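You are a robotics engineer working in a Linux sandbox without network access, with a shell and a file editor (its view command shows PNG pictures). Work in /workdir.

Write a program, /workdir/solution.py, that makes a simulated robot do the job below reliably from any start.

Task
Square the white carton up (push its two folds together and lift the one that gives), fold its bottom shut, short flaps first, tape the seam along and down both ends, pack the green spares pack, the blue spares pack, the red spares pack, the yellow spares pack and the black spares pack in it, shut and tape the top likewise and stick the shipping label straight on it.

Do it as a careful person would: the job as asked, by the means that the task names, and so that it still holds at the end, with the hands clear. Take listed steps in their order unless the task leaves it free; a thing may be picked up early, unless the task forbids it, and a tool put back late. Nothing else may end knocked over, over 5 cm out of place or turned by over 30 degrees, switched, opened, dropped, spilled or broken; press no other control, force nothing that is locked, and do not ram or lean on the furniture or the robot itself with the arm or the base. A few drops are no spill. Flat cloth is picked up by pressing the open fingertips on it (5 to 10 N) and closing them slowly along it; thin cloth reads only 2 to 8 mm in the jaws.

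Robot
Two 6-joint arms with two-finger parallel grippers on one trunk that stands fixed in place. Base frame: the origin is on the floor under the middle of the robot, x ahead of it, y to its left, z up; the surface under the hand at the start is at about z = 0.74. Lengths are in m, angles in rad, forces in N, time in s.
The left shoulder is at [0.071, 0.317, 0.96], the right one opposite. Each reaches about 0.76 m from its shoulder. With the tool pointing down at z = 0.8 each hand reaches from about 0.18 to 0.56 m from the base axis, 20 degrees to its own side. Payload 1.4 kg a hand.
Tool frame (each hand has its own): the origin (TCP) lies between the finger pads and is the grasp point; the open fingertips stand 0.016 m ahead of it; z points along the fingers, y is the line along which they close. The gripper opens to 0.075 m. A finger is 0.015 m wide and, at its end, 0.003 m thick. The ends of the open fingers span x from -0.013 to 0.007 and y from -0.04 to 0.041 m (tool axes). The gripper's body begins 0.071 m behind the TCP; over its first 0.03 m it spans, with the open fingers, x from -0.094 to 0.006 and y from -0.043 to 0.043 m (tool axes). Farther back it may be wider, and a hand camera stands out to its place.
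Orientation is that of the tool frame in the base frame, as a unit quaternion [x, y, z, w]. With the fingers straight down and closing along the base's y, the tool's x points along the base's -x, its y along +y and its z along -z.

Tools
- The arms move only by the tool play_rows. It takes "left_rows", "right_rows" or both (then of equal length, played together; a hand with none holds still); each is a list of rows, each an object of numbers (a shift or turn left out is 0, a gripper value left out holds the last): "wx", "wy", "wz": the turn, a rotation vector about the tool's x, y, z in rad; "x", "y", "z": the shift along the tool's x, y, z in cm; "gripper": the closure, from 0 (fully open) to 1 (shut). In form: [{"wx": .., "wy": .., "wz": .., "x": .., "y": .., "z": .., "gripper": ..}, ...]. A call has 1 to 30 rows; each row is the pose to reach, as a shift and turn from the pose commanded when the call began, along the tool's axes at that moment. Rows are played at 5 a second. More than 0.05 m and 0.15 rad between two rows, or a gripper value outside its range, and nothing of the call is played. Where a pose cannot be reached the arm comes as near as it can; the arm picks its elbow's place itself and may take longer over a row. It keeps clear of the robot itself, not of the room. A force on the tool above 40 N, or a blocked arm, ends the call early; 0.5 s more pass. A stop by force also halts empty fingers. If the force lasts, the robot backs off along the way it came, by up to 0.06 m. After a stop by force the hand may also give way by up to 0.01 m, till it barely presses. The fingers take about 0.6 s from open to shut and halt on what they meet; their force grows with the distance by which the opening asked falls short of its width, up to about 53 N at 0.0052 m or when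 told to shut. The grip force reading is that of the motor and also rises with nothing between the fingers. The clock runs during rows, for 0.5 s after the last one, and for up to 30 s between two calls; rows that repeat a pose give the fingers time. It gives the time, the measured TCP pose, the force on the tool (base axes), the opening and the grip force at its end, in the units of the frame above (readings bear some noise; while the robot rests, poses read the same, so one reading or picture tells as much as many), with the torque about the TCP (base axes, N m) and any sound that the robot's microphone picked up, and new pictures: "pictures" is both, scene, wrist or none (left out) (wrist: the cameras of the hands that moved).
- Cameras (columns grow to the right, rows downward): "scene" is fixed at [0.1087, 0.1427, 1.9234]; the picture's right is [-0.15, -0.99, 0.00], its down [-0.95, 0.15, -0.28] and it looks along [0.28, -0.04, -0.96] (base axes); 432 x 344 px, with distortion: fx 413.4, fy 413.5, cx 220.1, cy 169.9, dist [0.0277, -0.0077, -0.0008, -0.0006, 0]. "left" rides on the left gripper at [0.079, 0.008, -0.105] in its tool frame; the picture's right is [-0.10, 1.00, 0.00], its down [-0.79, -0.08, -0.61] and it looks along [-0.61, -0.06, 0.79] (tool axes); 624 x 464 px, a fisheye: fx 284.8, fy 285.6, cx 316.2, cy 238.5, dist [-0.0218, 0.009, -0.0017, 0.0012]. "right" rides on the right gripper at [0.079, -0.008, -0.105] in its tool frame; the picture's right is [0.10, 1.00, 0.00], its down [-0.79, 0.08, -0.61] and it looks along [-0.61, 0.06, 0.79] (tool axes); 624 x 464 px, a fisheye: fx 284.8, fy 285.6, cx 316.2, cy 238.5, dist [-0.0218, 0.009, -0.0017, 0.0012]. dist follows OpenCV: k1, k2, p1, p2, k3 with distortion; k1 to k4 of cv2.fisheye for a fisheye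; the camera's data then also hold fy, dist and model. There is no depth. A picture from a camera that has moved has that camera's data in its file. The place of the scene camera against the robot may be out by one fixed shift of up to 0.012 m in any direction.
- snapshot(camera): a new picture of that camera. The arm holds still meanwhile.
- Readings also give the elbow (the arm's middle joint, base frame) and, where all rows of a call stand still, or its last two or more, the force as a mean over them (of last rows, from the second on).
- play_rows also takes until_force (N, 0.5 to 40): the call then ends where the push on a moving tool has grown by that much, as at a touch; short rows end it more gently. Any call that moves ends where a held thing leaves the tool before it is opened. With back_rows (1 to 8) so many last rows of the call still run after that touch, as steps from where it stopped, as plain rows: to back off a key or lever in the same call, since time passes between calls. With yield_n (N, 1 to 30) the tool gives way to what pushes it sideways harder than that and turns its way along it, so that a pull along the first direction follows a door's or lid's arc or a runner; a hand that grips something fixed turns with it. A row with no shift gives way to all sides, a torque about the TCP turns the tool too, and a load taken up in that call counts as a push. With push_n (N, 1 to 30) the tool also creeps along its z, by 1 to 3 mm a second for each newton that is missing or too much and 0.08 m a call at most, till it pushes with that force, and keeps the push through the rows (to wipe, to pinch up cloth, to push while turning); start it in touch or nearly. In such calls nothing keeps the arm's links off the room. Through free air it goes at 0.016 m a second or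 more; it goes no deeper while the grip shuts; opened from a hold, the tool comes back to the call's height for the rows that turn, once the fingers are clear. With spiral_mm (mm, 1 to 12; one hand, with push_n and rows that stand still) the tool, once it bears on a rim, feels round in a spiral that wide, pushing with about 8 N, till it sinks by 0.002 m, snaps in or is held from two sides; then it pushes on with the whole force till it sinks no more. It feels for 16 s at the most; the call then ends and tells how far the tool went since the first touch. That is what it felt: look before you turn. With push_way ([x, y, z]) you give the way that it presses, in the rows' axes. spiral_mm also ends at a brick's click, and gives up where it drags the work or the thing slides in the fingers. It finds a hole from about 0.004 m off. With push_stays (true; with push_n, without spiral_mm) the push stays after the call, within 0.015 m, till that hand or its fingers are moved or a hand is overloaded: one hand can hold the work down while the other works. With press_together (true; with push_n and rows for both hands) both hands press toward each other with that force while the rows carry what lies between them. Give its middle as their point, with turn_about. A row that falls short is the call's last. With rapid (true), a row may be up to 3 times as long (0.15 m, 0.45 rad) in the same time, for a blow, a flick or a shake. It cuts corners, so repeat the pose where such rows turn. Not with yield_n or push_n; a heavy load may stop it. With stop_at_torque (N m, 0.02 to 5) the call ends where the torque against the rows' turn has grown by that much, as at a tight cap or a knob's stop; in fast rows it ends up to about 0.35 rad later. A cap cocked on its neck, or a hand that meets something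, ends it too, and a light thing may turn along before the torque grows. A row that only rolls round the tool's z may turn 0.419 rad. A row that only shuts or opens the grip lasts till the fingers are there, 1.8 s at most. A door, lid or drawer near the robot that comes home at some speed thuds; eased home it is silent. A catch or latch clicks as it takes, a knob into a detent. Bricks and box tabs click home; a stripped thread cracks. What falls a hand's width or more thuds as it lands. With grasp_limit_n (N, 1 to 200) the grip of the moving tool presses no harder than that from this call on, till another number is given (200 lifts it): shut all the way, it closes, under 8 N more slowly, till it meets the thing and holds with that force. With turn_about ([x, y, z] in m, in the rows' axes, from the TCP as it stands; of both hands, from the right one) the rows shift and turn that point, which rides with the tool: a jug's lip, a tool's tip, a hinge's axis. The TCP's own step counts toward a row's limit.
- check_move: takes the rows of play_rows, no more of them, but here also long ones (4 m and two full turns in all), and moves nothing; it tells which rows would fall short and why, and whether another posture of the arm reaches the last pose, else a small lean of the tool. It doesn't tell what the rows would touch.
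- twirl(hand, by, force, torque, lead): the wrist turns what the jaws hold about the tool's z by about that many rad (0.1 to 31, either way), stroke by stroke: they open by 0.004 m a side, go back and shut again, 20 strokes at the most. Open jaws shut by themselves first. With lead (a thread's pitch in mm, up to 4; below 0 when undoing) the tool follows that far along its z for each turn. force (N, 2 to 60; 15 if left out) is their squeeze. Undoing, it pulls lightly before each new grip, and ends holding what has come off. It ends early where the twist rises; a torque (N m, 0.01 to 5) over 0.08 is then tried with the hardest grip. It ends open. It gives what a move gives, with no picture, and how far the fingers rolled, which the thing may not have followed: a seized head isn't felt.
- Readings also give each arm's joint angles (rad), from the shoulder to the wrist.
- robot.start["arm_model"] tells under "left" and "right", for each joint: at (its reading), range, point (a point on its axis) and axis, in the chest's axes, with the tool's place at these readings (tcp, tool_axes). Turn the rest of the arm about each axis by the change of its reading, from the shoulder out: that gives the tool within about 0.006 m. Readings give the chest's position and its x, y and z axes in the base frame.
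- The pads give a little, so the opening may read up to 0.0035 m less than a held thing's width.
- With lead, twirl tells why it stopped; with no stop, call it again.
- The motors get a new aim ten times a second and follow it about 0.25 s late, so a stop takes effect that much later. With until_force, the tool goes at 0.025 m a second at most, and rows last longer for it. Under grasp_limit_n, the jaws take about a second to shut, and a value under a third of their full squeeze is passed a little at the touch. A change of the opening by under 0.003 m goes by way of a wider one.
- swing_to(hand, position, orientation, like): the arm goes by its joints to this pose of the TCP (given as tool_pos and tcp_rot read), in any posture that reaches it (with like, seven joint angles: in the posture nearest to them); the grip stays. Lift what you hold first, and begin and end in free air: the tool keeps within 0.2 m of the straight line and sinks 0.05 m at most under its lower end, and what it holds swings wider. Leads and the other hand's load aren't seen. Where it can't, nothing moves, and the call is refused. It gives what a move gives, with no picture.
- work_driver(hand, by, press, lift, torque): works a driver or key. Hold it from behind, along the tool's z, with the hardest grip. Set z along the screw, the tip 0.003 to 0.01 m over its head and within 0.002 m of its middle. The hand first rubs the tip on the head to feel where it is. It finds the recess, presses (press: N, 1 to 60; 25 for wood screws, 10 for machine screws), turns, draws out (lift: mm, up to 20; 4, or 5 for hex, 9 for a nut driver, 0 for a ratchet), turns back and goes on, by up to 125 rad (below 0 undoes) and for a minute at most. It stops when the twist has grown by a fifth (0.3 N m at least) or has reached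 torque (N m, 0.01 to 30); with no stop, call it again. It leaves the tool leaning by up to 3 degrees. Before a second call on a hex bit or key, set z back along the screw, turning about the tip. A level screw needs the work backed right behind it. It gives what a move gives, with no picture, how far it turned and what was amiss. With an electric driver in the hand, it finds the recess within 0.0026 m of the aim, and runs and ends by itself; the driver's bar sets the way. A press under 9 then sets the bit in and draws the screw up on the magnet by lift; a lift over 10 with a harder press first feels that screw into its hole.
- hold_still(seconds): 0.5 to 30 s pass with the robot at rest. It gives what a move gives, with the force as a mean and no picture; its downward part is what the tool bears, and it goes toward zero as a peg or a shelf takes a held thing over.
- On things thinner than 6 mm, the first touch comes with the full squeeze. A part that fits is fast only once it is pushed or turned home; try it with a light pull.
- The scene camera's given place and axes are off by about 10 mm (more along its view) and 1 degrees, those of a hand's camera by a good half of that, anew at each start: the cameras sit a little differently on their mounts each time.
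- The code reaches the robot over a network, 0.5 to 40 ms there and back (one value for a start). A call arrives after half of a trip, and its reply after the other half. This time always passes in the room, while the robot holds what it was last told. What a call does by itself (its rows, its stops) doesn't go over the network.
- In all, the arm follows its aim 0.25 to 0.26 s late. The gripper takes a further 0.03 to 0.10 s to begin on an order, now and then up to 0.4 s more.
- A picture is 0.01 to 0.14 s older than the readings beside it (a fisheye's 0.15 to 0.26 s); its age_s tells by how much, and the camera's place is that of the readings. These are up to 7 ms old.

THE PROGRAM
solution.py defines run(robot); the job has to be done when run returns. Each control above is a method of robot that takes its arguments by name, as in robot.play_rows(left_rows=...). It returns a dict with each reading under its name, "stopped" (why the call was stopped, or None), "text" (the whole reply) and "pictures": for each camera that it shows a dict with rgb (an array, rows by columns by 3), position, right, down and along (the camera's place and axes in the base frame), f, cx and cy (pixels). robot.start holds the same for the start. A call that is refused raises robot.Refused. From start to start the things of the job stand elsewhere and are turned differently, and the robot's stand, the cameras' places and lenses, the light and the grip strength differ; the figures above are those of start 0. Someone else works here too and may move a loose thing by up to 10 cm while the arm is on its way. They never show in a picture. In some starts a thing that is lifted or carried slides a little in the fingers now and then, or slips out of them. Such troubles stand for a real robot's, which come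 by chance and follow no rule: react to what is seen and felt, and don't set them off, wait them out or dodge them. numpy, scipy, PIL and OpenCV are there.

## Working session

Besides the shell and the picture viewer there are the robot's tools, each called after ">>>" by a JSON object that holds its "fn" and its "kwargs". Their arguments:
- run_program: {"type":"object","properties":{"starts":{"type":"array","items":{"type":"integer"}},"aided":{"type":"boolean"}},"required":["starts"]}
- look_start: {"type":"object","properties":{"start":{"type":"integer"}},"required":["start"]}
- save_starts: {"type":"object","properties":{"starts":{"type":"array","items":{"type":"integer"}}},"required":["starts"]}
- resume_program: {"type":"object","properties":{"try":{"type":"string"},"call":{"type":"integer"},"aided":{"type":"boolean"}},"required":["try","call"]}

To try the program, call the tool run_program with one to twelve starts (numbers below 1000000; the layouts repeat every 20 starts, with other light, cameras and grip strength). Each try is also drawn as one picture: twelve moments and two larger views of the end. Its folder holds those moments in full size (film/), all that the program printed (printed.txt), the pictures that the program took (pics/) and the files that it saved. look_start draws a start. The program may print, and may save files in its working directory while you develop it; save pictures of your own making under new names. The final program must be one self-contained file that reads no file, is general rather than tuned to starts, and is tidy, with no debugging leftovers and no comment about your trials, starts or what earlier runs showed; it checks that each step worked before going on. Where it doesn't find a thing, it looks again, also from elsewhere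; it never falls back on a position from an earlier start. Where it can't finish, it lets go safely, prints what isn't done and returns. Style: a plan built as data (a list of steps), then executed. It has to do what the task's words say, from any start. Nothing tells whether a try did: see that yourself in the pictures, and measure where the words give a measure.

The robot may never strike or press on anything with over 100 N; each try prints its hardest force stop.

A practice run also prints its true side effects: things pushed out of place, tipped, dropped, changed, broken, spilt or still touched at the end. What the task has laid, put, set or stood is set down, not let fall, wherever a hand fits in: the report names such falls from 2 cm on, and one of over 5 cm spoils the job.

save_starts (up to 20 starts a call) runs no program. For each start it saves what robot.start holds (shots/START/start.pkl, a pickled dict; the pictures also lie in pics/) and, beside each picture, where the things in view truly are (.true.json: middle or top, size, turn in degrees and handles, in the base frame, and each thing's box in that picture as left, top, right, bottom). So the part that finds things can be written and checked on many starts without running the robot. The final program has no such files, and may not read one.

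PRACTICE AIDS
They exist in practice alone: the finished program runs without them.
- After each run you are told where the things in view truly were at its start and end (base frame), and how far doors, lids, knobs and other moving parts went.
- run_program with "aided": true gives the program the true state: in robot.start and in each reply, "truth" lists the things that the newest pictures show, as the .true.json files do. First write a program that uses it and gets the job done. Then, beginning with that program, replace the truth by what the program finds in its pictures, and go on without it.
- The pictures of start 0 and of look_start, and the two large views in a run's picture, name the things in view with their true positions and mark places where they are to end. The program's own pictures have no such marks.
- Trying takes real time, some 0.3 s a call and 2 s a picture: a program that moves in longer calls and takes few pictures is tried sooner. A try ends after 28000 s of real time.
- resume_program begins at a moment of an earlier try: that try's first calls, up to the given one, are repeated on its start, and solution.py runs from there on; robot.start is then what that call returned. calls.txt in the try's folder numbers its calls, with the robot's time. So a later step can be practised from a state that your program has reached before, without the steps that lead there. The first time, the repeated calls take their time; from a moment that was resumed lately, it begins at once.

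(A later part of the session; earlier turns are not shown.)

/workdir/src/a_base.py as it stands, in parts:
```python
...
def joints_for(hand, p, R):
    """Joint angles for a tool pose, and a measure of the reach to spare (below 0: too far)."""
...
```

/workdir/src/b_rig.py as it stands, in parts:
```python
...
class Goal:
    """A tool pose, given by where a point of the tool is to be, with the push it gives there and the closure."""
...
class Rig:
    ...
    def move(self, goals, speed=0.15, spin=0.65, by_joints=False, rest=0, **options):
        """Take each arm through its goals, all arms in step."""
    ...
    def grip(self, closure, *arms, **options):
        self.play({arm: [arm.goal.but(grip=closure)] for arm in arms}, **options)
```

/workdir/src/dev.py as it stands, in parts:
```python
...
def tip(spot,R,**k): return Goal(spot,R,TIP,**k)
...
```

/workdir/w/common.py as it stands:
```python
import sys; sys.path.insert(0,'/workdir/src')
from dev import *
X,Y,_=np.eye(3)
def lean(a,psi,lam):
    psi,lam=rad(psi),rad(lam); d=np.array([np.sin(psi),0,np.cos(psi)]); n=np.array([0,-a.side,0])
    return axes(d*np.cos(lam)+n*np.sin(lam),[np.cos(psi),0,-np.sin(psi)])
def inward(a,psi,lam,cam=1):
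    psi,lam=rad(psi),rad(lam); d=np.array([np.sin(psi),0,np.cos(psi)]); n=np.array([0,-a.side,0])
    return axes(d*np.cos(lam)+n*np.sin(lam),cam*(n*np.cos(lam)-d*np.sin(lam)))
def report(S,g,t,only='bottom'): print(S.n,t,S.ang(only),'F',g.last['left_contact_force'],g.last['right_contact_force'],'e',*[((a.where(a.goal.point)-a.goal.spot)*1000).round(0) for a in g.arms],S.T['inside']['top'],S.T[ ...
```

```bash
cd /workdir; cat solution.py; cat runs/028_start0/printed.txt | head -80
```

```text
import sys; sys.path.insert(0,'/workdir/w')
from common import *
@session
def run(S,g):
    L,R=g.arms; c=np.array([.441,.001,.876]); rep=lambda t:report(S,g,t)
    def flap(a,far,y,al,f=0,d=0,**k):
        u=-X*far*np.sin(rad(al))+UP*np.cos(rad(al)); n=X*far*np.cos(rad(al))+UP*np.sin(rad(al))
        if far>0: d+=np.interp(al,[0,30],[.016,0])
        return tip(c+X*far*.087+Y*a.side*y+UP*.0505+u*.06+n*(.005+d),lean(a,np.interp(al,[0,70],[145 if far>0 else 130,160]),35),push=-n*f,**k)
    g.move({a:a.goal.but(Y*a.side*.09+UP*.05) for a in g.arms})
    hold=tip(c+[-.035,0,.047-.008],lean(L,165,0))
    g.move({L:hold.but([0,.1,.1],R=lean(L,150,20),grip=0),R:flap(R,1,.08,0,d=.02).but([0,-.15,.03])},by_joints=True)
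    g.move({L:[hold.but(UP*.05),hold],R:flap(R,1,.08,0,d=.02)},speed=.08); g.snap('scene','left','right'); rep('ready')
    for al in [0,15,30,45,60,75,90]:
        g.move({R:flap(R,1,.08,al,3*(al>0))},speed=.05); rep(al)
    g.move({R:flap(R,1,.08,92,9)},speed=.05); rep(al); g.snap('scene','left')
    g.move({L:[hold.but(UP*.05),hold.but([0,.03,.115],R=lean(L,140,15)),flap(L,-1,.03,0,d=.025,grip=1).but(UP*.05,grip=1),flap(L,-1,.03,0,d=.02)]}); g.snap('scene'); rep('round')
    for al in [0,15,30,45,60,75,90]:
        g.move({L:flap(L,-1,.03,al,3*(al>0))},speed=.05); rep(al)
    g.move({L:flap(L,-1,.03,92,9)},speed=.05); rep(al); g.snap('scene','left')
    both=lambda als,f=0:{L:[flap(L,-1,.03,al,f) for al in als],R:[flap(R,1,.08,al,f) for al in als]}
    for wait in [0,15]:
        if wait:
            g.move(both((60,75,92),7),speed=.05);S.hold_still(seconds=wait); rep('held')
        g.move(both((90,75,60,45,30)),speed=.03); rep('free')
    g.snap('scene','left')
86 ready  bbf=0 bw=90 fbf=0 lbf=99 lw=90 rbf=87 rw=90 F [5.0, -3.0, 2.0] [-3.9, -0.5, -0.7] e [-4.  3.  0.] [-0.  0.  1.] [0.442, 0.0, 0.921] -90.0
87 0  bbf=3 bw=90 fbf=0 lbf=100 lw=90 rbf=86 rw=90 F [3.3, -2.6, 1.6] [5.7, 0.3, 2.1] e [-3.  3. -0.] [ 1. -2. -1.] [0.441, -0.001, 0.921] -91.0
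88 15  bbf=9 bw=88 fbf=0 lbf=100 lw=92 rbf=84 rw=92 F [2.6, -2.0, 2.2] [3.4, 0.9, 0.9] e [-4.  4. -0.] [-3. -2. -3.] [0.433, -0.006, 0.921] -95.0
89 30  bbf=13 bw=88 fbf=0 lbf=99 lw=92 rbf=84 rw=92 F [1.7, -1.5, 2.2] [6.5, -2.3, 5.1] e [-5.  5. -0.] [-2. -1.  0.] [0.433, -0.006, 0.921] -95.0
90 45  bbf=9 bw=88 fbf=0 lbf=99 lw=92 rbf=84 rw=92 F [1.7, -1.4, 2.1] [4.3, -0.9, 3.6] e [-6.  6. -0.] [-1. -2.  0.] [0.433, -0.006, 0.921] -95.0
91 60  bbf=10 bw=88 fbf=0 lbf=99 lw=92 rbf=84 rw=92 F [1.0, -0.9, 2.0] [0.8, -3.5, 7.0] e [-6.  6. -0.] [8. 0. 4.] [0.433, -0.006, 0.921] -95.0
92 75  bbf=9 bw=88 fbf=0 lbf=99 lw=92 rbf=84 rw=92 F [0.9, -0.2, 1.7] [6.0, -2.4, 7.7] e [-8.  7. -0.] [16.  1.  6.] [0.433, -0.006, 0.921] -95.0
93 90  bbf=8 bw=88 fbf=0 lbf=98 lw=92 rbf=83 rw=92 F [-1.1, -0.7, 1.8] [7.9, -3.1, 9.9] e [-12.  10.  -0.] [18.  1.  9.] [0.433, -0.006, 0.921] -95.0
94 90  bbf=8 bw=88 fbf=0 lbf=98 lw=92 rbf=83 rw=92 F [-1.7, -1.1, 1.4] [4.2, -4.6, 16.9] e [-12.  10.  -0.] [18.  0.  7.] [0.433, -0.006, 0.921] -95.0
98 round  bbf=3 bw=90 fbf=-1 lbf=83 lw=90 rbf=80 rw=90 F [-0.4, -0.1, 2.5] [-0.8, 0.3, 1.1] e [14. -6. 22.] [ -5. -11. -17.] [0.386, 0.001, 0.921] -115.0
99 0  bbf=2 bw=90 fbf=3 lbf=83 lw=90 rbf=80 rw=90 F [-2.5, -0.1, 3.2] [-0.3, -0.4, 1.6] e [ 6. -8. 16.] [ -6. -11. -17.] [0.385, 0.001, 0.921] -116.0
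100 15  bbf=2 bw=90 fbf=2 lbf=83 lw=90 rbf=80 rw=90 F [-2.9, 1.5, -1.4] [-0.1, -0.6, -0.3] e [13.  2.  5.] [ -6. -11. -17.] [0.385, 0.001, 0.921] -116.0
101 30  bbf=2 bw=90 fbf=2 lbf=83 lw=90 rbf=80 rw=90 F [-3.1, 0.8, -1.6] [0.5, -0.9, 1.5] e [11.  5.  2.] [ -6. -11. -17.] [0.385, 0.001, 0.921] -116.0
102 45  bbf=2 bw=90 fbf=2 lbf=83 lw=90 rbf=80 rw=90 F [-3.0, 1.3, -1.8] [0.3, -0.3, 0.7] e [ 8.  6. -2.] [ -6. -11. -17.] [0.385, 0.001, 0.921] -116.0
103 60  bbf=2 bw=90 fbf=2 lbf=83 lw=90 rbf=80 rw=90 F [-4.1, 1.0, -1.9] [-1.1, -1.2, 0.4] e [ 6.  6. -4.] [ -6. -11. -17.] [0.384, 0.001, 0.921] -116.0
104 75  bbf=2 bw=90 fbf=2 lbf=83 lw=90 rbf=80 rw=90 F [-5.1, 1.0, -1.4] [-1.5, -0.4, 0.3] e [ 3.  6. -5.] [ -6. -11. -17.] [0.384, 0.001, 0.921] -116.0
105 90  bbf=2 bw=90 fbf=2 lbf=93 lw=90 rbf=80 rw=90 F [-0.4, 0.1, 2.1] [0.4, -0.3, 1.3] e [-4.  5. -8.] [ -6. -11. -17.] [0.384, 0.001, 0.921] -116.0
106 90  bbf=2 bw=91 fbf=1 lbf=100 lw=89 rbf=80 rw=89 F [-2.5, 0.6, 5.3] [0.1, -0.1, 0.3] e [ -9.  10. -16.] [ -6. -11. -18.] [0.382, 0.003, 0.921] -115.0
109 free  bbf=2 bw=91 fbf=1 lbf=83 lw=89 rbf=80 rw=89 F [3.5, -1.8, 0.8] [-5.0, -1.5, -0.7] e [-1.  2. -2.] [ 0. -0. -1.] [0.384, 0.002, 0.921] -116.0
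111 held  bbf=1 bw=92 fbf=0 lbf=100 lw=88 rbf=80 rw=88 F [0.8, 0.2, 6.1] [4.5, 0.2, -0.1] e [ -8.  12. -14.] [-12. -10. -16.] [0.378, 0.004, 0.921] -116.0
112 free  bbf=1 bw=92 fbf=0 lbf=83 lw=88 rbf=80 rw=88 F [4.0, -1.1, 0.7] [0.8, 1.4, 1.0] e [-2.  0. -3.] [-0. -1. -1.] [0.379, 0.004, 0.921] -116.0
real 44
```

```bash
cd /workdir; ls runs/028_start0/pics runs/028_start0/film; cat w/m.py w/c.py; cat w/exp_turn.py; cat runs/026_start0/solution.py
```

```text
runs/028_start0/film:
00_117s.png
01_126s.png
02_126s.png
03_133s.png
04_133s.png
05_136s.png
06_136s.png
07_143s.png
08_143s.png
09_164s.png
10_168s.png
11_168s.png

runs/028_start0/pics:
105_scene.json
105_scene.png
106_left.json
106_left.png
107_right.json
107_right.png
117_scene.json
117_scene.png
118_left.json
118_left.png
120_scene.json
120_scene.png
130_scene.json
130_scene.png
131_left.json
131_left.png
137_scene.json
137_scene.png
138_left.json
138_left.png
#!/usr/bin/env python3
"""montage: m.py out cols scale files..."""
import sys,cv2,numpy as np,os
out,cols,sc=sys.argv[1],int(sys.argv[2]),float(sys.argv[3])
ims=[]
for f in sys.argv[4:]:
    im=cv2.imread(f)
    if im is None: continue
    W=int(624*sc);H=int(464*sc)
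    s=min(W/im.shape[1],H/im.shape[0])
    im=cv2.resize(im,None,fx=s,fy=s,interpolation=cv2.INTER_CUBIC if s>1 else cv2.INTER_AREA)
    c=np.zeros((H,W,3),np.uint8); c[:im.shape[0],:im.shape[1]]=im[:H,:W]
    cv2.putText(c,os.path.basename(f)[:-4],(3,14),0,.5,(0,255,255),1)
    ims.append(c)
while len(ims)%cols: ims.append(ims[0]*0)
cv2.imwrite(out,np.vstack([np.hstack(ims[i:i+cols]) for i in range(0,len(ims),cols)]))
#!/usr/bin/env python3
"""crops: c.py out cols size file:x:y:half[:rot] ..."""
import sys,cv2,numpy as np,os
out,cols,S=sys.argv[1],int(sys.argv[2]),int(sys.argv[3]); ims=[]
for a in sys.argv[4:]:
    f,x,y,h,*r=a.split(':'); im=cv2.imread(f); x,y,h=float(x),float(y),float(h); s=S/2/h
    c=cv2.warpAffine(im,np.array([[s,0,S/2-s*x],[0,s,S/2-s*y]]),(S,S),flags=cv2.INTER_CUBIC)
    c=(255*(c/255.)**.7).astype(np.uint8)
    if r: c=c[::-1,::-1].copy()
    cv2.putText(c,os.path.basename(f)[:-4],(3,14),0,.5,(0,255,255),1); ims.append(c)
while len(ims)%cols: ims.append(ims[0]*0)
cv2.imwrite(out,np.vstack([np.hstack(ims[i:i+cols]) for i in range(0,len(ims),cols)]))
import sys; sys.path.insert(0,'/workdir/src')
from dev import *
def inward(a,psi,lam,cam=1):
    psi,lam=rad(psi),rad(lam); d=np.array([np.sin(psi),0,np.cos(psi)]); n=np.array([0,-a.side,0])
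    return axes(d*np.cos(lam)+n*np.sin(lam),cam*(n*np.cos(lam)-d*np.sin(lam)))
@session
def run(S,g):
    L,R=g.arms; Y=np.array([0,1.,0])
    g.snap('scene'); c=np.array(S.T['right wall']['centre'])+Y*.122; print(c)
    def rep(t): print(S.n,t,S.ang('bottom'),'F',g.last['left_contact_force'],g.last['right_contact_force'],'e',*[((a.where(a.goal.point)-a.goal.spot)*1000).round(0) for a in g.arms])
    def clamp(a,c,al,d=0,f=0,**k): return tip(c+Y*a.side*(.125+d),inward(a,117+al,55),push=-Y*a.side*f,**k)
    g.move({a:clamp(a,c+UP*.08,0,.06,grip=.2) for a in g.arms},by_joints=True)
    g.move({a:[clamp(a,c,0,.03)] for a in g.arms})
    g.move({a:[clamp(a,c,0),clamp(a,c,0,0,7)] for a in g.arms},speed=.04); g.snap('scene'); rep('clamp')
    at=lambda al,h:np.array([.44,0,.74+h+.089*np.cos(rad(al))+.1355*np.sin(rad(al))])
    g.move({a:[clamp(a,at(al,.015),al,0,7) for al in range(0,91,15)] for a in g.arms},speed=.1,spin=.45); g.snap('scene'); rep('turned'); S.show('right wall','left wall','back wall','white carton')
    g.move({a:[clamp(a,at(90,0),90,0,7),clamp(a,at(90,0),90,.03)] for a in g.arms},speed=.04); g.snap('scene'); rep('set'); S.show('right wall','left wall','back wall','white carton','inside')
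    c=at(90,0)
    def flap(a,al,f=0,d=0,**k):
        u=-Y*a.side*np.sin(rad(al))+UP*np.cos(rad(al)); n=Y*a.side*np.cos(rad(al))+UP*np.sin(rad(al))
        return tip(c+Y*a.side*.122+UP*.047+u*.06+n*(.004+d),inward(a,np.interp(al,[0,70],[150,175]),np.interp(al,[0,120],[52,32]),-1),push=-n*f,**k)
    g.move({a:clamp(a,c+UP*.07,60,.12,grip=1) for a in g.arms})
    g.move({a:flap(a,0,d=.1) for a in g.arms},by_joints=True); g.move({a:flap(a,0,d=.015) for a in g.arms}); g.snap('scene','left','right'); rep('ready')
    for al in [15,30,45,60,75,90,105,120,132]:
        g.move({a:flap(a,al,2) for a in g.arms},speed=.05); rep(al)
    g.snap('scene','left'); S.hold_still(seconds=15)
    for al in [115,100,85,70,55,40]:
        g.move({a:flap(a,al) for a in g.arms},speed=.04); rep(al)
    g.snap('scene','left')
import sys; sys.path.insert(0,'/workdir/src')
from dev import *
def inward(a,psi,lam,cam=1):
    psi,lam=rad(psi),rad(lam); d=np.array([np.sin(psi),0,np.cos(psi)]); n=np.array([0,-a.side,0])
    return axes(d*np.cos(lam)+n*np.sin(lam),cam*(n*np.cos(lam)-d*np.sin(lam)))
@session
def run(S,g):
    L,R=g.arms; Y=np.array([0,1.,0])
    g.snap('scene'); c=np.array(S.T['right wall']['centre'])+Y*.122; print(c)
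    def rep(t): print(S.n,t,S.ang('bottom'),'F',g.last['left_contact_force'],g.last['right_contact_force'],'e',*[((a.where(a.goal.point)-a.goal.spot)*1000).round(0) for a in g.arms])
    def clamp(a,c,al,d=0,f=0,**k): return tip(c+Y*a.side*(.125+d),inward(a,117+al,55),push=-Y*a.side*f,**k)
    g.move({a:clamp(a,c+UP*.08,0,.06,grip=.2) for a in g.arms},by_joints=True)
    g.move({a:[clamp(a,c,0,.03)] for a in g.arms})
    g.move({a:[clamp(a,c,0),clamp(a,c,0,0,7)] for a in g.arms},speed=.04); g.snap('scene'); rep('clamp')
    at=lambda al,h:np.array([.44,0,.74+h+.089*np.cos(rad(al))+.1355*np.sin(rad(al))])
    g.move({a:[clamp(a,at(al,.015),al,0,7) for al in range(0,91,15)] for a in g.arms},speed=.1,spin=.45); g.snap('scene'); rep('turned'); S.show('right wall','left wall','back wall','white carton')
    g.move({a:[clamp(a,at(90,0),90,0,7),clamp(a,at(90,0),90,.03)] for a in g.arms},speed=.04); g.snap('scene'); rep('set'); S.show('right wall','left wall','back wall','white carton','inside')
    c=at(90,0)
    def flap(a,al,f=0,d=0,**k):
        u=-Y*a.side*np.sin(rad(al))+UP*np.cos(rad(al)); n=Y*a.side*np.cos(rad(al))+UP*np.sin(rad(al))
        return tip(c+Y*a.side*.122+UP*.047+u*.06+n*(.004+d),inward(a,np.interp(al,[0,70],[150,175]),np.interp(al,[0,120],[52,32]),-1),push=-n*f,**k)
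    g.move({a:clamp(a,c+UP*.07,60,.12,grip=1) for a in g.arms})
    g.move({a:flap(a,0,d=.1) for a in g.arms},by_joints=True); g.move({a:flap(a,0,d=.015) for a in g.arms}); g.snap('scene','left','right'); rep('ready')
    for al in [15,30,45,60,75,90,105,120,132]:
        g.move({a:flap(a,al,2) for a in g.arms},speed=.05); rep(al)
    g.snap('scene','left'); S.hold_still(seconds=15)
    for al in [115,100,85,70,55,40]:
        g.move({a:flap(a,al) for a in g.arms},speed=.04); rep(al)
    g.snap('scene','left')
```

```bash
cd /workdir; cat runs/022_start0/solution.py; echo ------; cat runs/025_start0/solution.py; echo -----; cat runs/018_start0/solution.py; echo ----; cat runs/027_start0/solution.py
```

```text
import sys; sys.path.insert(0,'/workdir/src')
from dev import *
@session
def run(S,g):
    L,R=g.arms
    g.swing(R,Goal([.36,-.27,.9],DOWN)); g.swing(L,Goal([.3,.42,.93],DOWN))
    h=Goal([0.371+.03,-0.277+.001,0.769],rz(rad(2))@DOWN)
    g.move({R:[h.but(UP*.06),h]},speed=.1); g.grip(1,R)
    R.load=(3.8,np.array([-.085,0,0])); a=rad(-75); h2=Goal([0.29,-0.33,0.769],rz(a)@DOWN)
    g.move({R:[h.but(UP*.03),h2.but(UP*.03),h2]},speed=.1); R.load=None; g.grip(0,R); g.move({R:h2.but(UP*.1)})
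    Q=rz(rad(17)); F=np.array([.366,.153,.74])+Q@[0,.12,0]
    def left(F,Q,tilt,d=0,h=0,f=(0,0,0),**k): return Goal(F+Q@[0,.004+d,.002+h],Q@rx(rad(-tilt))@DOWN,TIP,Q@f,**k)
    def right(F,Q,a,tilt,f=(0,0,0),d=0,h=0,**k): return Goal(F+Q@[0,-.24-.17*np.cos(rad(a))-d,.004+.17*np.sin(rad(a))+h],Q@rx(rad(tilt))@DOWN,[0,-.002,.008],Q@f,**k)
    def rep(t): print(S.n,t,S.ang('wall'),S.T['back wall']['pivot'],'F',g.last['left_contact_force'],g.last['right_contact_force'],'e',((L.where()-L.goal.spot)*1000).round(0),((R.where(R.goal.point)-R.goal.spot)*1000).round(0))
    g.move({L:left(F,Q,25,.006,.05,grip=1),R:right(F,Q,2,45,d=.025,h=.05,grip=.72)},by_joints=True)
    g.move({L:left(F,Q,25,.006),R:right(F,Q,2,45,d=.025,h=.006)},speed=.05); g.snap('right','scene'); rep('down')
    g.move({L:left(F,Q,25,f=[0,-2,-4]),R:right(F,Q,2,45,[0,2,0],h=.006)},speed=.03); g.snap('right','left','scene'); rep('in')
    for a,f in[(8,14),(15,16),(25,14),(40,9),(60,6),(80,4),(95,4)]:
        u=unit([0,.24+.17*np.cos(rad(a)),-.17*np.sin(rad(a))])
        g.move({L:left(F,Q,np.interp(a,[25,95],[25,48]),f=[0,-f*u[1],-3]),R:right(F,Q,a,45,u*f)},speed=.05); rep(a)
        if a in(15,95): g.snap('right','scene')
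    F=np.array([.42,.11,.74]); Q=rz(0)
    g.move({L:L.goal.but(UP*.004,push=L.goal.push*[1,1,0])})
    g.move({L:left(F,Q,48,h=.004,f=[0,-f*u[1],0]),R:right(F,Q,a,45,u*f)},speed=.06); rep('slid')
    g.move({R:right(F,Q,100,35,[0,3,-8])},speed=.05); rep(100); g.snap('right','scene')
    g.move({L:[L.goal.but([0,.05,.05]),Goal([.33,.42,.93],DOWN)]}); g.snap('scene'); rep('left away')
    for a in[115,130,145,160]:
        g.move({R:right(F,Q,a,85-a/2,[0,2,-8])},speed=.06); rep(a)
    g.snap('right','scene')
    for a in[145,130,115,100,85]:
        g.move({R:right(F,Q,a,85-a/2,h=.005)},speed=.08); rep(a)
    g.move({R:R.goal.but([0,-.08,.03])},speed=.05); g.snap('scene'); rep('free')
------
import sys; sys.path.insert(0,'/workdir/src')
from dev import *
@session
def run(S,g):
    L,R=g.arms
    def left(F,Q,tilt,d=0,h=0,f=(0,0,0),**k): return Goal(F+Q@[0,.004+d,.002+h],Q@rx(rad(-tilt))@DOWN,TIP,Q@f,**k)
    def right(F,Q,a,tilt,f=(0,0,0),d=0,h=0,**k): return Goal(F+Q@[0,-.24-.17*np.cos(rad(a))-d,.004+.17*np.sin(rad(a))+h],Q@rx(rad(tilt))@DOWN,[0,-.002,.008],Q@f,**k)
    def rep(t): print(S.n,t,S.ang('wall'),S.T['back wall']['pivot'],'F',g.last['left_contact_force'],g.last['right_contact_force'],'e',((L.where()-L.goal.spot)*1000).round(0),((R.where(R.goal.point)-R.goal.spot)*1000).round(0))
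    F=np.array([.42,.132,.74]); Q=rz(0); g.snap('scene')
    def state():
        g.snap('scene'); T=S.T['back wall']; a=180-T['now']; Q=rz(np.arctan2(-T['axis'][1],-T['axis'][0]))
        F=np.r_[T['pivot'][:2],.74]+Q@[0,.24+.17*np.cos(rad(a)),0]; return F,Q,a
    def release():
        F,Q,a=state()
        for a in[130,115,105,95,85,75,65]:
            g.move({R:right(F,Q,a,min(45,95-a/2),h=.02,d=.015)},speed=.05); print(a,S.T['right wall']['now'],end=' | ')
        g.move({R:R.goal.but([0,-.04,.02])}); rep('free')
    def over():
        F,Q,a=state()
        g.move({L:[left(F,Q,48,.03,.06),left(F,Q,48,.003)],R:[right(F,Q,a,45,d=.02,h=.02)]})
        g.move({R:[right(F,Q,b,45) for b in np.linspace(a,95,4)]+[right(F,Q,100,35,[0,2,-8])]},speed=.06)
        g.move({L:[L.goal.but([0,.05,.05]),L.goal.but([0,.2,.12])]})
        g.move({R:[right(F,Q,a,85-a/2,[0,2,-8]) for a in(115,129)]},speed=.06); rep('over')
    S.hold_still(seconds=15); release()
    over(); release()
    over(); S.hold_still(seconds=30); release()
    over(); S.hold_still(seconds=30); S.hold_still(seconds=30); release()
    g.move({R:Goal([.33,-.3,.95],DOWN)}); g.snap('scene'); S.hold_still(seconds=20); rep('later')
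-----
import sys; sys.path.insert(0,'/workdir/src')
from dev import *
@session
def run(S,g):
    L,R=g.arms
    g.move({R:Goal([.33,-.27,.93],DOWN),L:Goal([.3,.42,.95],DOWN)},by_joints=True,speed=.22)
    h=Goal([0.371+.03,-0.277+.001,0.769],rz(rad(2))@DOWN)
    g.move({R:h.but(UP*.06)}); g.move({R:h},speed=.08); st(g,'at handle',[R]); g.grip(1,R)
    R.load=(4.5,np.array([-.085,0,0])); g.move({R:h.but(UP*.08)},rest=2); st(g,'lifted',[R])
    a=rad(-75); h=Goal([0.30,-0.27,0.769],rz(a)@DOWN)
    g.move({R:h.but(UP*.08)}); g.move({R:h},speed=.06); R.load=None; g.grip(0,R); g.move({R:h.but(UP*.08)})
    h=Goal(h.spot+rz(a)[:,0]*.015,rz(a+np.pi)@DOWN)
    g.move({R:h.but(UP*.08)},by_joints=True); g.snap('scene','right'); S.show('red tape gun'); g.move({R:h},speed=.08); g.grip(1,R)
    R.load=(4.5,np.array([.07,0,0])); g.move({R:h.but(UP*.15)},rest=2); st(g,'lifted',[R])
    ROL=np.array([0.187,0.03,0.0])
    def gun(y,z,gam,f=(0,0,0)):
        u=np.array([0,np.sin(rad(gam)),-np.cos(rad(gam))])
        return Goal([0.44,y,z],axes([1,0,0],u),ROL,f)
    g.move({R:[gun(-.2,.9,0),gun(-0.08,0.80,-20)]},by_joints=True,rest=2); st(g,'hover',[R])
    RL=axes([0,-.5,-1],[-.2,1,0])
    g.move({L:tip([0.40,0.2,0.79],RL)},by_joints=True); g.move({L:tip([0.40,0.2,0.748],RL,push=[0,0,-8])},speed=.04); st(g,'hold',[L])
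    def rep(t): 
        g.snap('left'); T=S.T.get('red tape gun',{}); print(T.get('centre'),T.get('tilt'),[k for k in S.T if 'tape' in k],end=' '); st(g,t,[R])
    rep(''); z=.752+.012
    g.move({R:gun(-.08,z,-20)},speed=.04); rep('touch')
    g.move({R:gun(-.08,z,-20,[0,0,-8])},rest=2); rep('press')
    for y in [-.05,-.01,.03]:
        g.move({R:gun(y,z,-20,[0,0,-8])},speed=.04); rep(y)
    g.snap('scene')
    g.move({R:gun(.06,z+.03,-20)},speed=.04); rep('air'); g.snap('scene'); print(g.last['text'][-300:])
----
import sys; sys.path.insert(0,'/workdir/src')
from dev import *
def lean(a,psi,lam):
    psi,lam=rad(psi),rad(lam); d=np.array([np.sin(psi),0,np.cos(psi)]); n=np.array([0,-a.side,0])
    return axes(d*np.cos(lam)+n*np.sin(lam),[np.cos(psi),0,-np.sin(psi)])
@session
def run(S,g):
    L,R=g.arms; X,Y,_=np.eye(3); c=np.array([.441,.001,.876])
    def rep(t): print(S.n,t,S.ang('bottom'),'F',g.last['left_contact_force'],g.last['right_contact_force'],'e',*[((a.where(a.goal.point)-a.goal.spot)*1000).round(0) for a in g.arms],S.T['inside']['top'],S.T['inside']['yaw'])
    def flap(a,al,f=0,d=0,**k):
        u=-X*a.side*np.sin(rad(al))+UP*np.cos(rad(al)); n=X*a.side*np.cos(rad(al))+UP*np.sin(rad(al))
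        if a is L: d+=np.interp(al,[0,30],[.016,0])
        return tip(c+X*a.side*.087+Y*a.side*.015+UP*.0505+u*.06+n*(.005+d),lean(a,np.interp(al,[0,70],[150 if a is L else 130,160]),42),push=-n*f,**k)
    g.move({a:a.goal.but(Y*a.side*.09+UP*.03) for a in g.arms})
    g.move({a:flap(a,0,d=.02).but(Y*a.side*.2+UP*.02) for a in g.arms},by_joints=True); g.move({a:flap(a,0,d=.02) for a in g.arms}); g.snap('scene','left','right'); rep('ready')
    for al in [0,15,30,45,60,75,90]:
        g.move({a:flap(a,al,3*(al>0)) for a in g.arms},speed=.05); rep(al)
    g.move({a:flap(a,93,8) for a in g.arms},speed=.05); rep(al)
    g.snap('scene','left')
    for wait in [0,15,30]:
        if wait:
            g.move({a:[flap(a,al,3) for al in (60,75,90)]+[flap(a,93,8)] for a in g.arms},speed=.05);S.hold_still(seconds=wait); rep('held')
        g.move({a:[flap(a,al) for al in (90,75,60,45,30)] for a in g.arms},speed=.03); rep('free')
    g.snap('scene','left')
```

```bash
cd /workdir; python3 w/m.py w/a.png 3 1 runs/028_start0/pics/105_scene.png runs/028_start0/pics/106_left.png runs/028_start0/pics/107_right.png runs/028_start0/pics/117_scene.png runs/028_start0/pics/118_left.png runs/028_start0/film/01_126s.png
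```

```text
(no output)
```

View /workdir/w/a.png

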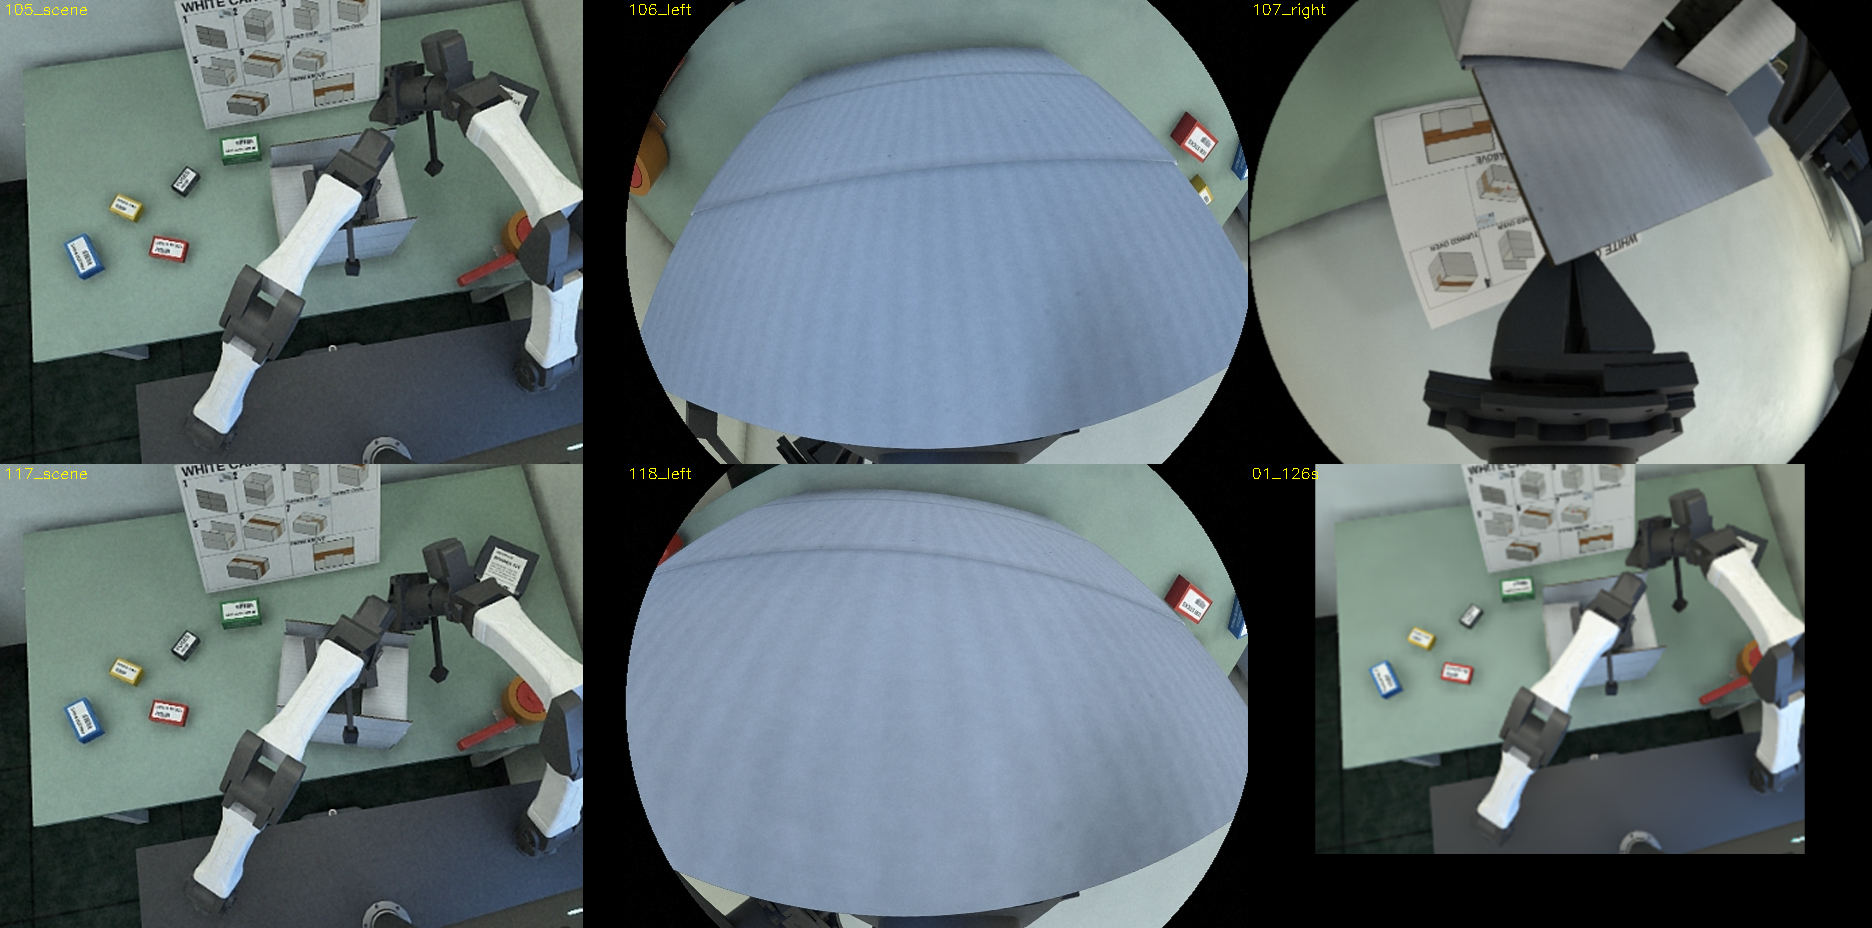

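```bash
cd /workdir; cat > solution.py <<'E'
import sys; sys.path.insert(0,'/workdir/w')
from common import *
@session
def run(S,g):
    L,R=g.arms; c=np.array([.441,.001,.876]); rep=lambda t:report(S,g,t)
    def sflap(a,al,f=0,d=0,**k):
        u=-Y*a.side*np.sin(rad(al))+UP*np.cos(rad(al)); n=Y*a.side*np.cos(rad(al))+UP*np.sin(rad(al))
        return tip(c+Y*a.side*.122+UP*.047+u*.06+n*(.004+d),inward(a,np.interp(al,[0,70],[150,175]),np.interp(al,[0,120,150],[52,32,20]),-1),push=-n*f,**k)
    g.move({a:[sflap(a,al,2) for al in (60,80,100,120,135,150)] for a in g.arms},speed=.06); g.snap('scene'); rep('over')
    g.move({a:[sflap(a,al) for al in (135,120,100,80,60,40)] for a in g.arms},speed=.05); rep('free')
    def flap(a,al,f=0,d=0,**k):
        u=-X*a.side*np.sin(rad(al))+UP*np.cos(rad(al)); n=X*a.side*np.cos(rad(al))+UP*np.sin(rad(al))
        if a is L: d+=np.interp(al,[0,30],[.016,0])
        return tip(c+X*a.side*.087+Y*a.side*.015+UP*.0505+u*.06+n*(.005+d),lean(a,np.interp(al,[0,70],[150 if a is L else 130,160]),42),push=-n*f,**k)
    g.move({a:a.goal.but(Y*a.side*.09+UP*.03) for a in g.arms})
    g.move({a:flap(a,0,d=.02).but(Y*a.side*.2+UP*.02) for a in g.arms},by_joints=True); g.move({a:flap(a,0,d=.02) for a in g.arms}); rep('ready')
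    for al in [0,15,30,45,60,75,90]:
        g.move({a:flap(a,al,1*(al>0)) for a in g.arms},speed=.05); rep(al)
    for f in (3,6,10):
        g.move({a:flap(a,93,f) for a in g.arms},speed=.05); rep(f)
    g.snap('scene','left')
    g.move({a:[flap(a,al) for al in (90,75,60,45,30)] for a in g.arms},speed=.03); rep('free')
    g.snap('scene','left')
E
```

```text
(no output)
```

>>> {"fn": "resume_program", "kwargs": {"try": "026_start0", "call": 80, "aided": true}}

```text
start 0: the program ran to its end; ended at 143 s after 21 calls; force stops 0; side effects: none; picture: runs/029_start0/film.png
truly, at the start (base frame, m): white carton middle [0.366, 0.153, 0.742], turned -73.0 degrees; spares pack middle [0.649, 0.178, 0.76], turned 89.0 degrees; white carton inside top [0.323, 0.14, 0.828], turned -73.0 degrees; spares pack middle [0.455, 0.547, 0.756], turned 20.0 degrees; spares pack middle [0.442, 0.365, 0.753], turned -110.0 degrees; spares pack middle [0.551, 0.447, 0.755], turned -124.0 degrees; spares pack middle [0.594, 0.312, 0.752], turned -43.0 degrees; shipping label middle [0.622, -0.415, 0.815], turned -126.0 degrees; white carton back bottom flap middle [0.324, -0.037, 0.752], turned to 0.0 degrees (shut 90.0, open 0.0); white carton back wall middle [0.414, -0.01, 0.752], turned to 178.0 degrees (shut 90.0, open 0.0); white carton front bottom flap middle [0.276, 0.126, 0.742], turned to 0.0 degrees (shut 90.0, open 0.0); white carton left bottom flap middle [0.269, 0.161, 0.749], turned to 0.0 degrees (shut 90.0, open 0.0); white carton back top flap middle [0.504, 0.017, 0.752], turned to 0.0 degrees (shut 90.0, open 0.0); white carton left wall middle [0.356, 0.187, 0.749], turned to 2.0 degrees (shut 90.0, open 0.0); white carton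 front top flap middle [0.456, 0.18, 0.742], turned to 0.0 degrees (shut 90.0, open 0.0); red tape gun middle [0.463, -0.256, 0.769], turned 2.0 degrees
truly, at the end (base frame, m): white carton middle [0.421, -0.023, 0.876], turned -74.0 degrees; spares pack middle [0.649, 0.178, 0.76], turned 89.0 degrees; white carton inside top [0.505, 0.0, 0.921], turned -74.0 degrees; spares pack middle [0.455, 0.547, 0.756], turned 20.0 degrees; spares pack middle [0.442, 0.365, 0.753], turned -110.0 degrees; spares pack middle [0.551, 0.447, 0.755], turned -124.0 degrees; spares pack middle [0.594, 0.312, 0.752], turned -43.0 degrees; shipping label middle [0.622, -0.415, 0.815], turned -126.0 degrees; white carton front bottom flap middle [0.434, -0.02, 0.968], turned to 18.1 degrees (shut 90.0, open 0.0); white carton back bottom flap middle [0.565, 0.016, 0.963], turned to 34.3 degrees (shut 90.0, open 0.0); white carton left bottom flap middle [0.483, 0.075, 0.926], turned to 85.9 degrees (shut 90.0, open 0.0); white carton right bottom flap middle [0.527, -0.076, 0.926], turned to 86.7 degrees (shut 90.0, open 0.0); white carton left wall middle [0.472, 0.117, 0.876], turned to 89.3 degrees (shut 90.0, open 0.0); white carton back wall middle [0.589, 0.022, 0.876], turned to 90.7 degrees (shut 90.0, open 0.0); white carton right wall middle [0.538, -0.118, 0.876], turned to 89.3 degrees (shut 90.0, open 0.0); white carton front top flap middle [0.42, -0.024, 0.783], turned to -0.9 degrees (shut 90.0, open 0.0)
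truly, parts that move: white carton back bottom flap turns from 90 (shut) to 0 (open) degrees: 0 at the start, 0 to 71.2 on the way, 34.3 at the end; white carton back wall turns from 90 (shut) to 0 (open) degrees: 178 at the start, 89.1 to 178 on the way, 90.7 at the end; white carton front bottom flap turns from 90 (shut) to 0 (open) degrees: 0 at the start, 0 to 37.1 on the way, 18.1 at the end; white carton left bottom flap turns from 90 (shut) to 0 (open) degrees: 0 at the start, 0 to 149.8 on the way, 85.9 at the end; white carton back top flap turns from 90 (shut) to 0 (open) degrees: 0 at the start, 0 to 0 on the way, 0 at the end; white carton left wall turns from 90 (shut) to 0 (open) degrees: 2 at the start, 2 to 90.9 on the way, 89.3 at the end; white carton front top flap turns from 90 (shut) to 0 (open) degrees: 0 at the start, -10.3 to 1.5 on the way, -0.9 at the end; white carton right bottom flap turns from 90 (shut) to 0 (open) degrees: 80.8 at the start, 80.8 to 146.5 on the way, 86.7 at the end
82 over  bbf=0 bw=90 lbf=150 lw=90 rbf=146 rw=90 F [-2.9, -1.5, 0.6] [-3.9, -0.7, 0.3] e [-0. -4.  2.] [0. 4. 1.] [0.441, 0.001, 0.921] -90.0
83 free  bbf=0 bw=90 fbf=0 lbf=86 lw=90 rbf=84 rw=90 F [2.7, -1.7, 1.7] [3.2, 2.0, 1.2] e [-3.  1. -1.] [-3. -2. -2.] [0.441, 0.001, 0.921] -90.0
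86 ready  bbf=0 bw=90 fbf=0 lbf=86 lw=90 rbf=84 rw=90 F [-2.4, 1.7, -0.6] [-1.5, -1.8, -0.9] e [-6.  1.  1.] [-4.  1. -4.] [0.441, 0.001, 0.921] -90.0
87 0  bbf=2 bw=92 fbf=1 lbf=86 lw=88 rbf=84 rw=88 F [6.4, -0.6, 2.0] [-3.9, -1.2, -0.8] e [-0.  2. -1.] [-3.  1. -2.] [0.439, 0.005, 0.921] -88.0
88 15  bbf=11 bw=91 fbf=8 lbf=86 lw=89 rbf=84 rw=89 F [9.3, 0.0, 1.2] [-6.5, -1.7, -1.5] e [ 9.  2. -1.] [-6.  2. -3.] [0.443, -0.002, 0.921] -82.0
89 30  bbf=23 bw=90 fbf=12 lbf=86 lw=90 rbf=85 rw=90 F [11.1, 0.5, 0.5] [-8.8, -3.1, -0.4] e [16.  5.  1.] [-12.   1.  -5.] [0.449, -0.001, 0.921] -79.0
90 45  bbf=25 bw=90 fbf=23 lbf=86 lw=90 rbf=85 rw=90 F [11.0, 2.5, 3.5] [-10.2, -3.2, 1.2] e [26.  4.  8.] [-18.   2.  -4.] [0.449, -0.001, 0.921] -79.0
91 60  bbf=40 bw=90 fbf=33 lbf=87 lw=90 rbf=86 rw=90 F [9.3, 0.8, 5.6] [-10.3, -2.5, 3.9] e [28.  3. 11.] [-22.   4.   0.] [0.452, -0.002, 0.921] -79.0
92 75  bbf=71 bw=90 fbf=36 lbf=89 lw=90 rbf=88 rw=90 F [3.4, -0.4, 3.7] [-8.2, -1.1, 5.8] e [13. -3. 10.] [-16.   5.   5.] [0.469, 0.001, 0.92] -79.0
93 90  bbf=58 bw=89 fbf=37 lbf=88 lw=91 rbf=87 rw=91 F [5.2, 4.6, 10.8] [-4.5, -3.3, 12.6] e [10. -5. 14.] [-4.  9. 13.] [0.489, 0.001, 0.92] -81.0
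94 3  bbf=57 bw=89 fbf=37 lbf=88 lw=91 rbf=87 rw=91 F [2.3, 7.1, 15.9] [-5.2, -1.7, 14.9] e [15. -4. 16.] [-2. 10. 13.] [0.493, 0.001, 0.92] -81.0
95 6  bbf=56 bw=89 fbf=37 lbf=88 lw=91 rbf=87 rw=91 F [1.9, 8.2, 16.7] [-6.4, -2.6, 15.2] e [16. -3. 14.] [-2. 10. 10.] [0.495, 0.002, 0.92] -81.0
96 10  bbf=56 bw=89 fbf=37 lbf=88 lw=91 rbf=87 rw=91 F [3.9, 6.6, 19.4] [-5.1, -1.7, 18.2] e [16. -2. 11.] [-3.  8.  6.] [0.496, 0.002, 0.919] -81.0
99 free  bbf=34 bw=91 fbf=18 lbf=86 lw=89 rbf=87 rw=89 F [-6.6, 0.1, -1.8] [2.7, 1.9, 1.0] e [0. 1. 2.] [-2. -2. -3.] [0.505, 0.0, 0.921] -74.0
real 24
```

```bash
cd /workdir; cat >> w/common.py <<'E'
class A0:
    def __init__(s,h): s.hand=h; s.side=SIDE[h]
    def q(s,G): return joints_for(s.hand,G.p,G.R)
    def margin(s,G):
        q,sp=s.q(G); return min(np.min(q-Q_LOW),np.min(Q_HIGH-q))+min(sp,0)
    def say(s,G,t=''): print(t,s.hand,np.degrees(s.q(G)[0]).round(),'m %.2f'%s.margin(G))
E
cat > w/t.py <<'E'
from common import *
L,R=A0('left'),A0('right')
for z in (.923,.84):
  for cx in (.44,):
    for lam in (40,47,55): L.say(tip([cx-.035,-.06,z-.008],inward(L,180,lam,1)),f'hold {lam}')
    for al in (0,30,60,75,90):
        u=-X*np.sin(rad(al))+UP*np.cos(rad(al))
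        for lam in (45,55): R.say(Goal(np.array([cx+.087,-.095,z+.0035])+u*.06,inward(R,180-al,lam,1)),f'pinch {al} {lam}')
    for cam in (1,-1): L.say(tip([cx-.06,.05,z+.06],inward(L,180,40,cam)),f'near')
E
cd w; python3 t.py
```

```text
hold 40 left [ -31.   28.   99.   29.   33. -128.] m -0.19
hold 47 left [ -30.   27.  105.   19.   39. -130.] m -0.22
hold 55 left [ -28.   28.  111.    6.   46. -133.] m -0.27
pinch 0 45 right [  7.  46.  57.  70. -45. 100.] m 0.31
pinch 0 55 right [  5.  46.  64.  63. -55.  99.] m 0.32
pinch 30 45 right [  8.  22. 103.  19. -41.  99.] m 0.32
pinch 30 55 right [  6.  26. 103.  14. -52.  99.] m 0.33
pinch 60 45 right [  9.  18. 131. -33. -37.  96.] m 0.38
pinch 60 55 right [  7.  24. 127. -34. -49.  95.] m 0.39
pinch 75 45 right [ 10.  25. 139. -61. -35.  93.] m 0.43
pinch 75 55 right [  7.  30. 133. -60. -48.  93.] m 0.43
pinch 90 45 right [ 10.  38. 140. -88. -35.  90.] m -0.00
pinch 90 55 right [  7.  40. 134. -83. -48.  90.] m 0.07
near left [ -17.   11.  105.   50.   38. -112.] m 0.09
near left [-27.  14.  89.  56.  35.  56.] m 0.56
hold 40 left [ -31.   37.  106.   13.   33. -128.] m -0.19
hold 47 left [ -30.   38.  110.    3.   39. -130.] m -0.22
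hold 55 left [ -28.   41.  114.   -9.   46. -133.] m -0.27
pinch 0 45 right [  7.  49.  71.  53. -45. 100.] m 0.31
pinch 0 55 right [  5.  51.  74.  47. -55.  99.] m 0.32
pinch 30 45 right [  8.  31. 111.   2. -41.  99.] m 0.32
pinch 30 55 right [  6.  36. 109.  -2. -52.  99.] m 0.33
pinch 60 45 right [  9.  35. 134. -52. -37.  96.] m 0.38
pinch 60 55 right [  7.  40. 128. -52. -49.  95.] m 0.39
pinch 75 45 right [ 10.  45. 137. -79. -35.  93.] m 0.15
pinch 75 55 right [  7.  49. 130. -76. -48.  93.] m 0.20
pinch 90 45 right [  10.   59.  134. -103.  -35.   90.] m -0.26
pinch 90 55 right [  7.  59. 128. -97. -48.  90.] m -0.17
near left [ -17.   18.  117.   32.   38. -112.] m 0.09
near left [-27.  16. 105.  37.  35.  56.] m 0.88
```

```bash
cd /workdir; cat > w/t.py <<'E'
from common import *
L,R=A0('left'),A0('right')
for z in (.923,.84):
  for cy in (0,.05):
    for yaw in (-10,-20,-30): L.say(tip([.44-.065,cy-.055,z-.008],rz(rad(yaw))@inward(L,180,47,1)),f'hold {cy} {yaw}')
    for psi in (165,195): L.say(tip([.44-.035,cy-.055,z-.008],inward(L,psi,47,1)),f'hold {cy} psi {psi}')
    for r in (15,25): L.say(tip([.44-.035,cy-.055,z-.008],inward(L,180,47,1)@rz(rad(r))),f'hold {cy} roll {r}')
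E
cd w; python3 t.py; cd ..; python3 w/c.py w/a.png 3 600 runs/026_start0/film/0[3-9]*.png:250:130:100 2>/dev/null; ls runs/026_start0/film runs/029_start0/film runs/026_start0/pics | head -60
```

```text
hold 0 -10 left [ -29.   28.  103.   29.   44. -117.] m 0.00
hold 0 -20 left [ -29.   36.   89.   46.   46. -102.] m 0.26
hold 0 -30 left [-28.  46.  73.  63.  47. -88.] m 0.42
hold 0 psi 165 left [ -31.   22.  116.    3.   33. -126.] m -0.15
hold 0 psi 195 left [ -27.   34.   94.   36.   47. -131.] m -0.23
hold 0 roll 15 left [ -28.   29.  102.   22.   40. -113.] m 0.07
hold 0 roll 25 left [ -28.   30.  100.   23.   40. -103.] m 0.25
hold 0.05 -10 left [ -23.   25.  107.   35.   46. -108.] m 0.16
hold 0.05 -20 left [-22.  33.  93.  51.  47. -93.] m 0.42
hold 0.05 -30 left [-22.  43.  78.  67.  46. -79.] m 0.36
hold 0.05 psi 165 left [ -24.   18.  121.    6.   37. -119.] m -0.03
hold 0.05 psi 195 left [ -21.   31.   98.   42.   48. -121.] m -0.07
hold 0.05 roll 15 left [ -22.   26.  107.   26.   43. -105.] m 0.21
hold 0.05 roll 25 left [-22.  27. 104.  27.  43. -95.] m 0.39
hold 0 -10 left [ -29.   39.  108.   14.   44. -117.] m 0.00
hold 0 -20 left [ -29.   45.   95.   31.   46. -102.] m 0.26
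hold 0 -30 left [-28.  53.  79.  50.  47. -88.] m 0.52
hold 0 psi 165 left [ -31.   35.  120.  -14.   33. -126.] m -0.15
hold 0 psi 195 left [ -27.   43.  100.   22.   47. -131.] m -0.23
hold 0 roll 15 left [ -28.   39.  108.    6.   40. -113.] m 0.07
hold 0 roll 25 left [ -28.   40.  105.    8.   40. -103.] m 0.25
hold 0.05 -10 left [ -23.   36.  112.   18.   46. -108.] m 0.16
hold 0.05 -20 left [-22.  43.  99.  36.  47. -93.] m 0.42
hold 0.05 -30 left [-22.  50.  84.  53.  46. -79.] m 0.60
hold 0.05 psi 165 left [ -24.   32.  126.  -12.   37. -119.] m -0.03
hold 0.05 psi 195 left [ -21.   41.  104.   27.   48. -121.] m -0.07
hold 0.05 roll 15 left [ -22.   37.  112.   10.   43. -105.] m 0.21
hold 0.05 roll 25 left [-22.  38. 110.  11.  43. -95.] m 0.39
runs/026_start0/film:
00_38s.png
01_55s.png
02_65s.png
03_70s.png
04_71s.png
05_76s.png
06_84s.png
07_87s.png
08_93s.png
09_96s.png
10_118s.png
11_118s.png

runs/026_start0/pics:
058_scene.json
058_scene.png
063_scene.json
063_scene.png
065_scene.json
065_scene.png
067_scene.json
067_scene.png
073_scene.json
073_scene.png
074_left.json
074_left.png
075_right.json
075_right.png
086_scene.json
086_scene.png
087_left.json
087_left.png
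096_scene.json
096_scene.png
097_left.json
097_left.png

runs/029_start0/film:
00_117s.png
01_121s.png
02_121s.png
03_129s.png
04_129s.png
05_136s.png
06_136s.png
07_140s.png
08_140s.png
09_143s.png
10_143s.png
11_143s.png
```

```bash
cd /workdir; cat > solution.py <<'E'
import sys; sys.path.insert(0,'/workdir/w')
from common import *
@session
def run(S,g):
    L,R=g.arms; c=np.array([.441,.001,.876]); rep=lambda t:report(S,g,t)
    def pinch(al,out=0,**k):
        u=-X*np.sin(rad(al))+UP*np.cos(rad(al))
        return Goal(c+[.087,-.098-out,.0505]+u*.06,inward(R,180-al,50,1),**k)
    g.move({a:a.goal.but(Y*a.side*.12+UP*.05) for a in g.arms})
    hold=tip(c+[-.062,-.055,.047-.008],rz(rad(-20))@inward(L,180,47,1))
    g.move({L:hold.but([0,.1,.1],grip=1),R:pinch(0,.09,grip=.3)},by_joints=True)
    g.move({L:[hold.but(UP*.05),hold],R:pinch(0)},speed=.08); g.snap('scene','left','right'); rep('ready')
    g.grip(1,R); rep('pinched')
    for al in [15,30,45]:
        g.move({R:pinch(al)},speed=.05); rep(al)
    g.snap('scene','left')
    def near(x,z,f=0,**k): return tip(c+[x,.05,.0505+.002+z],rz(rad(-10))@inward(L,180,20,1),push=-UP*f,**k)
    g.move({L:[hold.but(UP*.04),near(-.06,.105,grip=0),near(-.06,.06)]},speed=.1); rep('round')
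    g.move({R:pinch(65)},speed=.05); rep(65);g.snap('scene','left')
    for al in [0,20,40,55]:
        g.move({L:near(-.087+.0375+.06*np.sin(rad(al)),.06*np.cos(rad(al)))},speed=.05); rep(al)
    g.snap('scene','left')
    g.grip(.85,R); g.move({R:pinch(65,.09)},speed=.08); rep('out')
    for z,f in[(.02,0),(.01,0),(0,0),(-.005,0)]:
        g.move({L:near(0,z,f)},speed=.05); rep(z)
    g.snap('scene','left','right')
E
```

```text
(no output)
```

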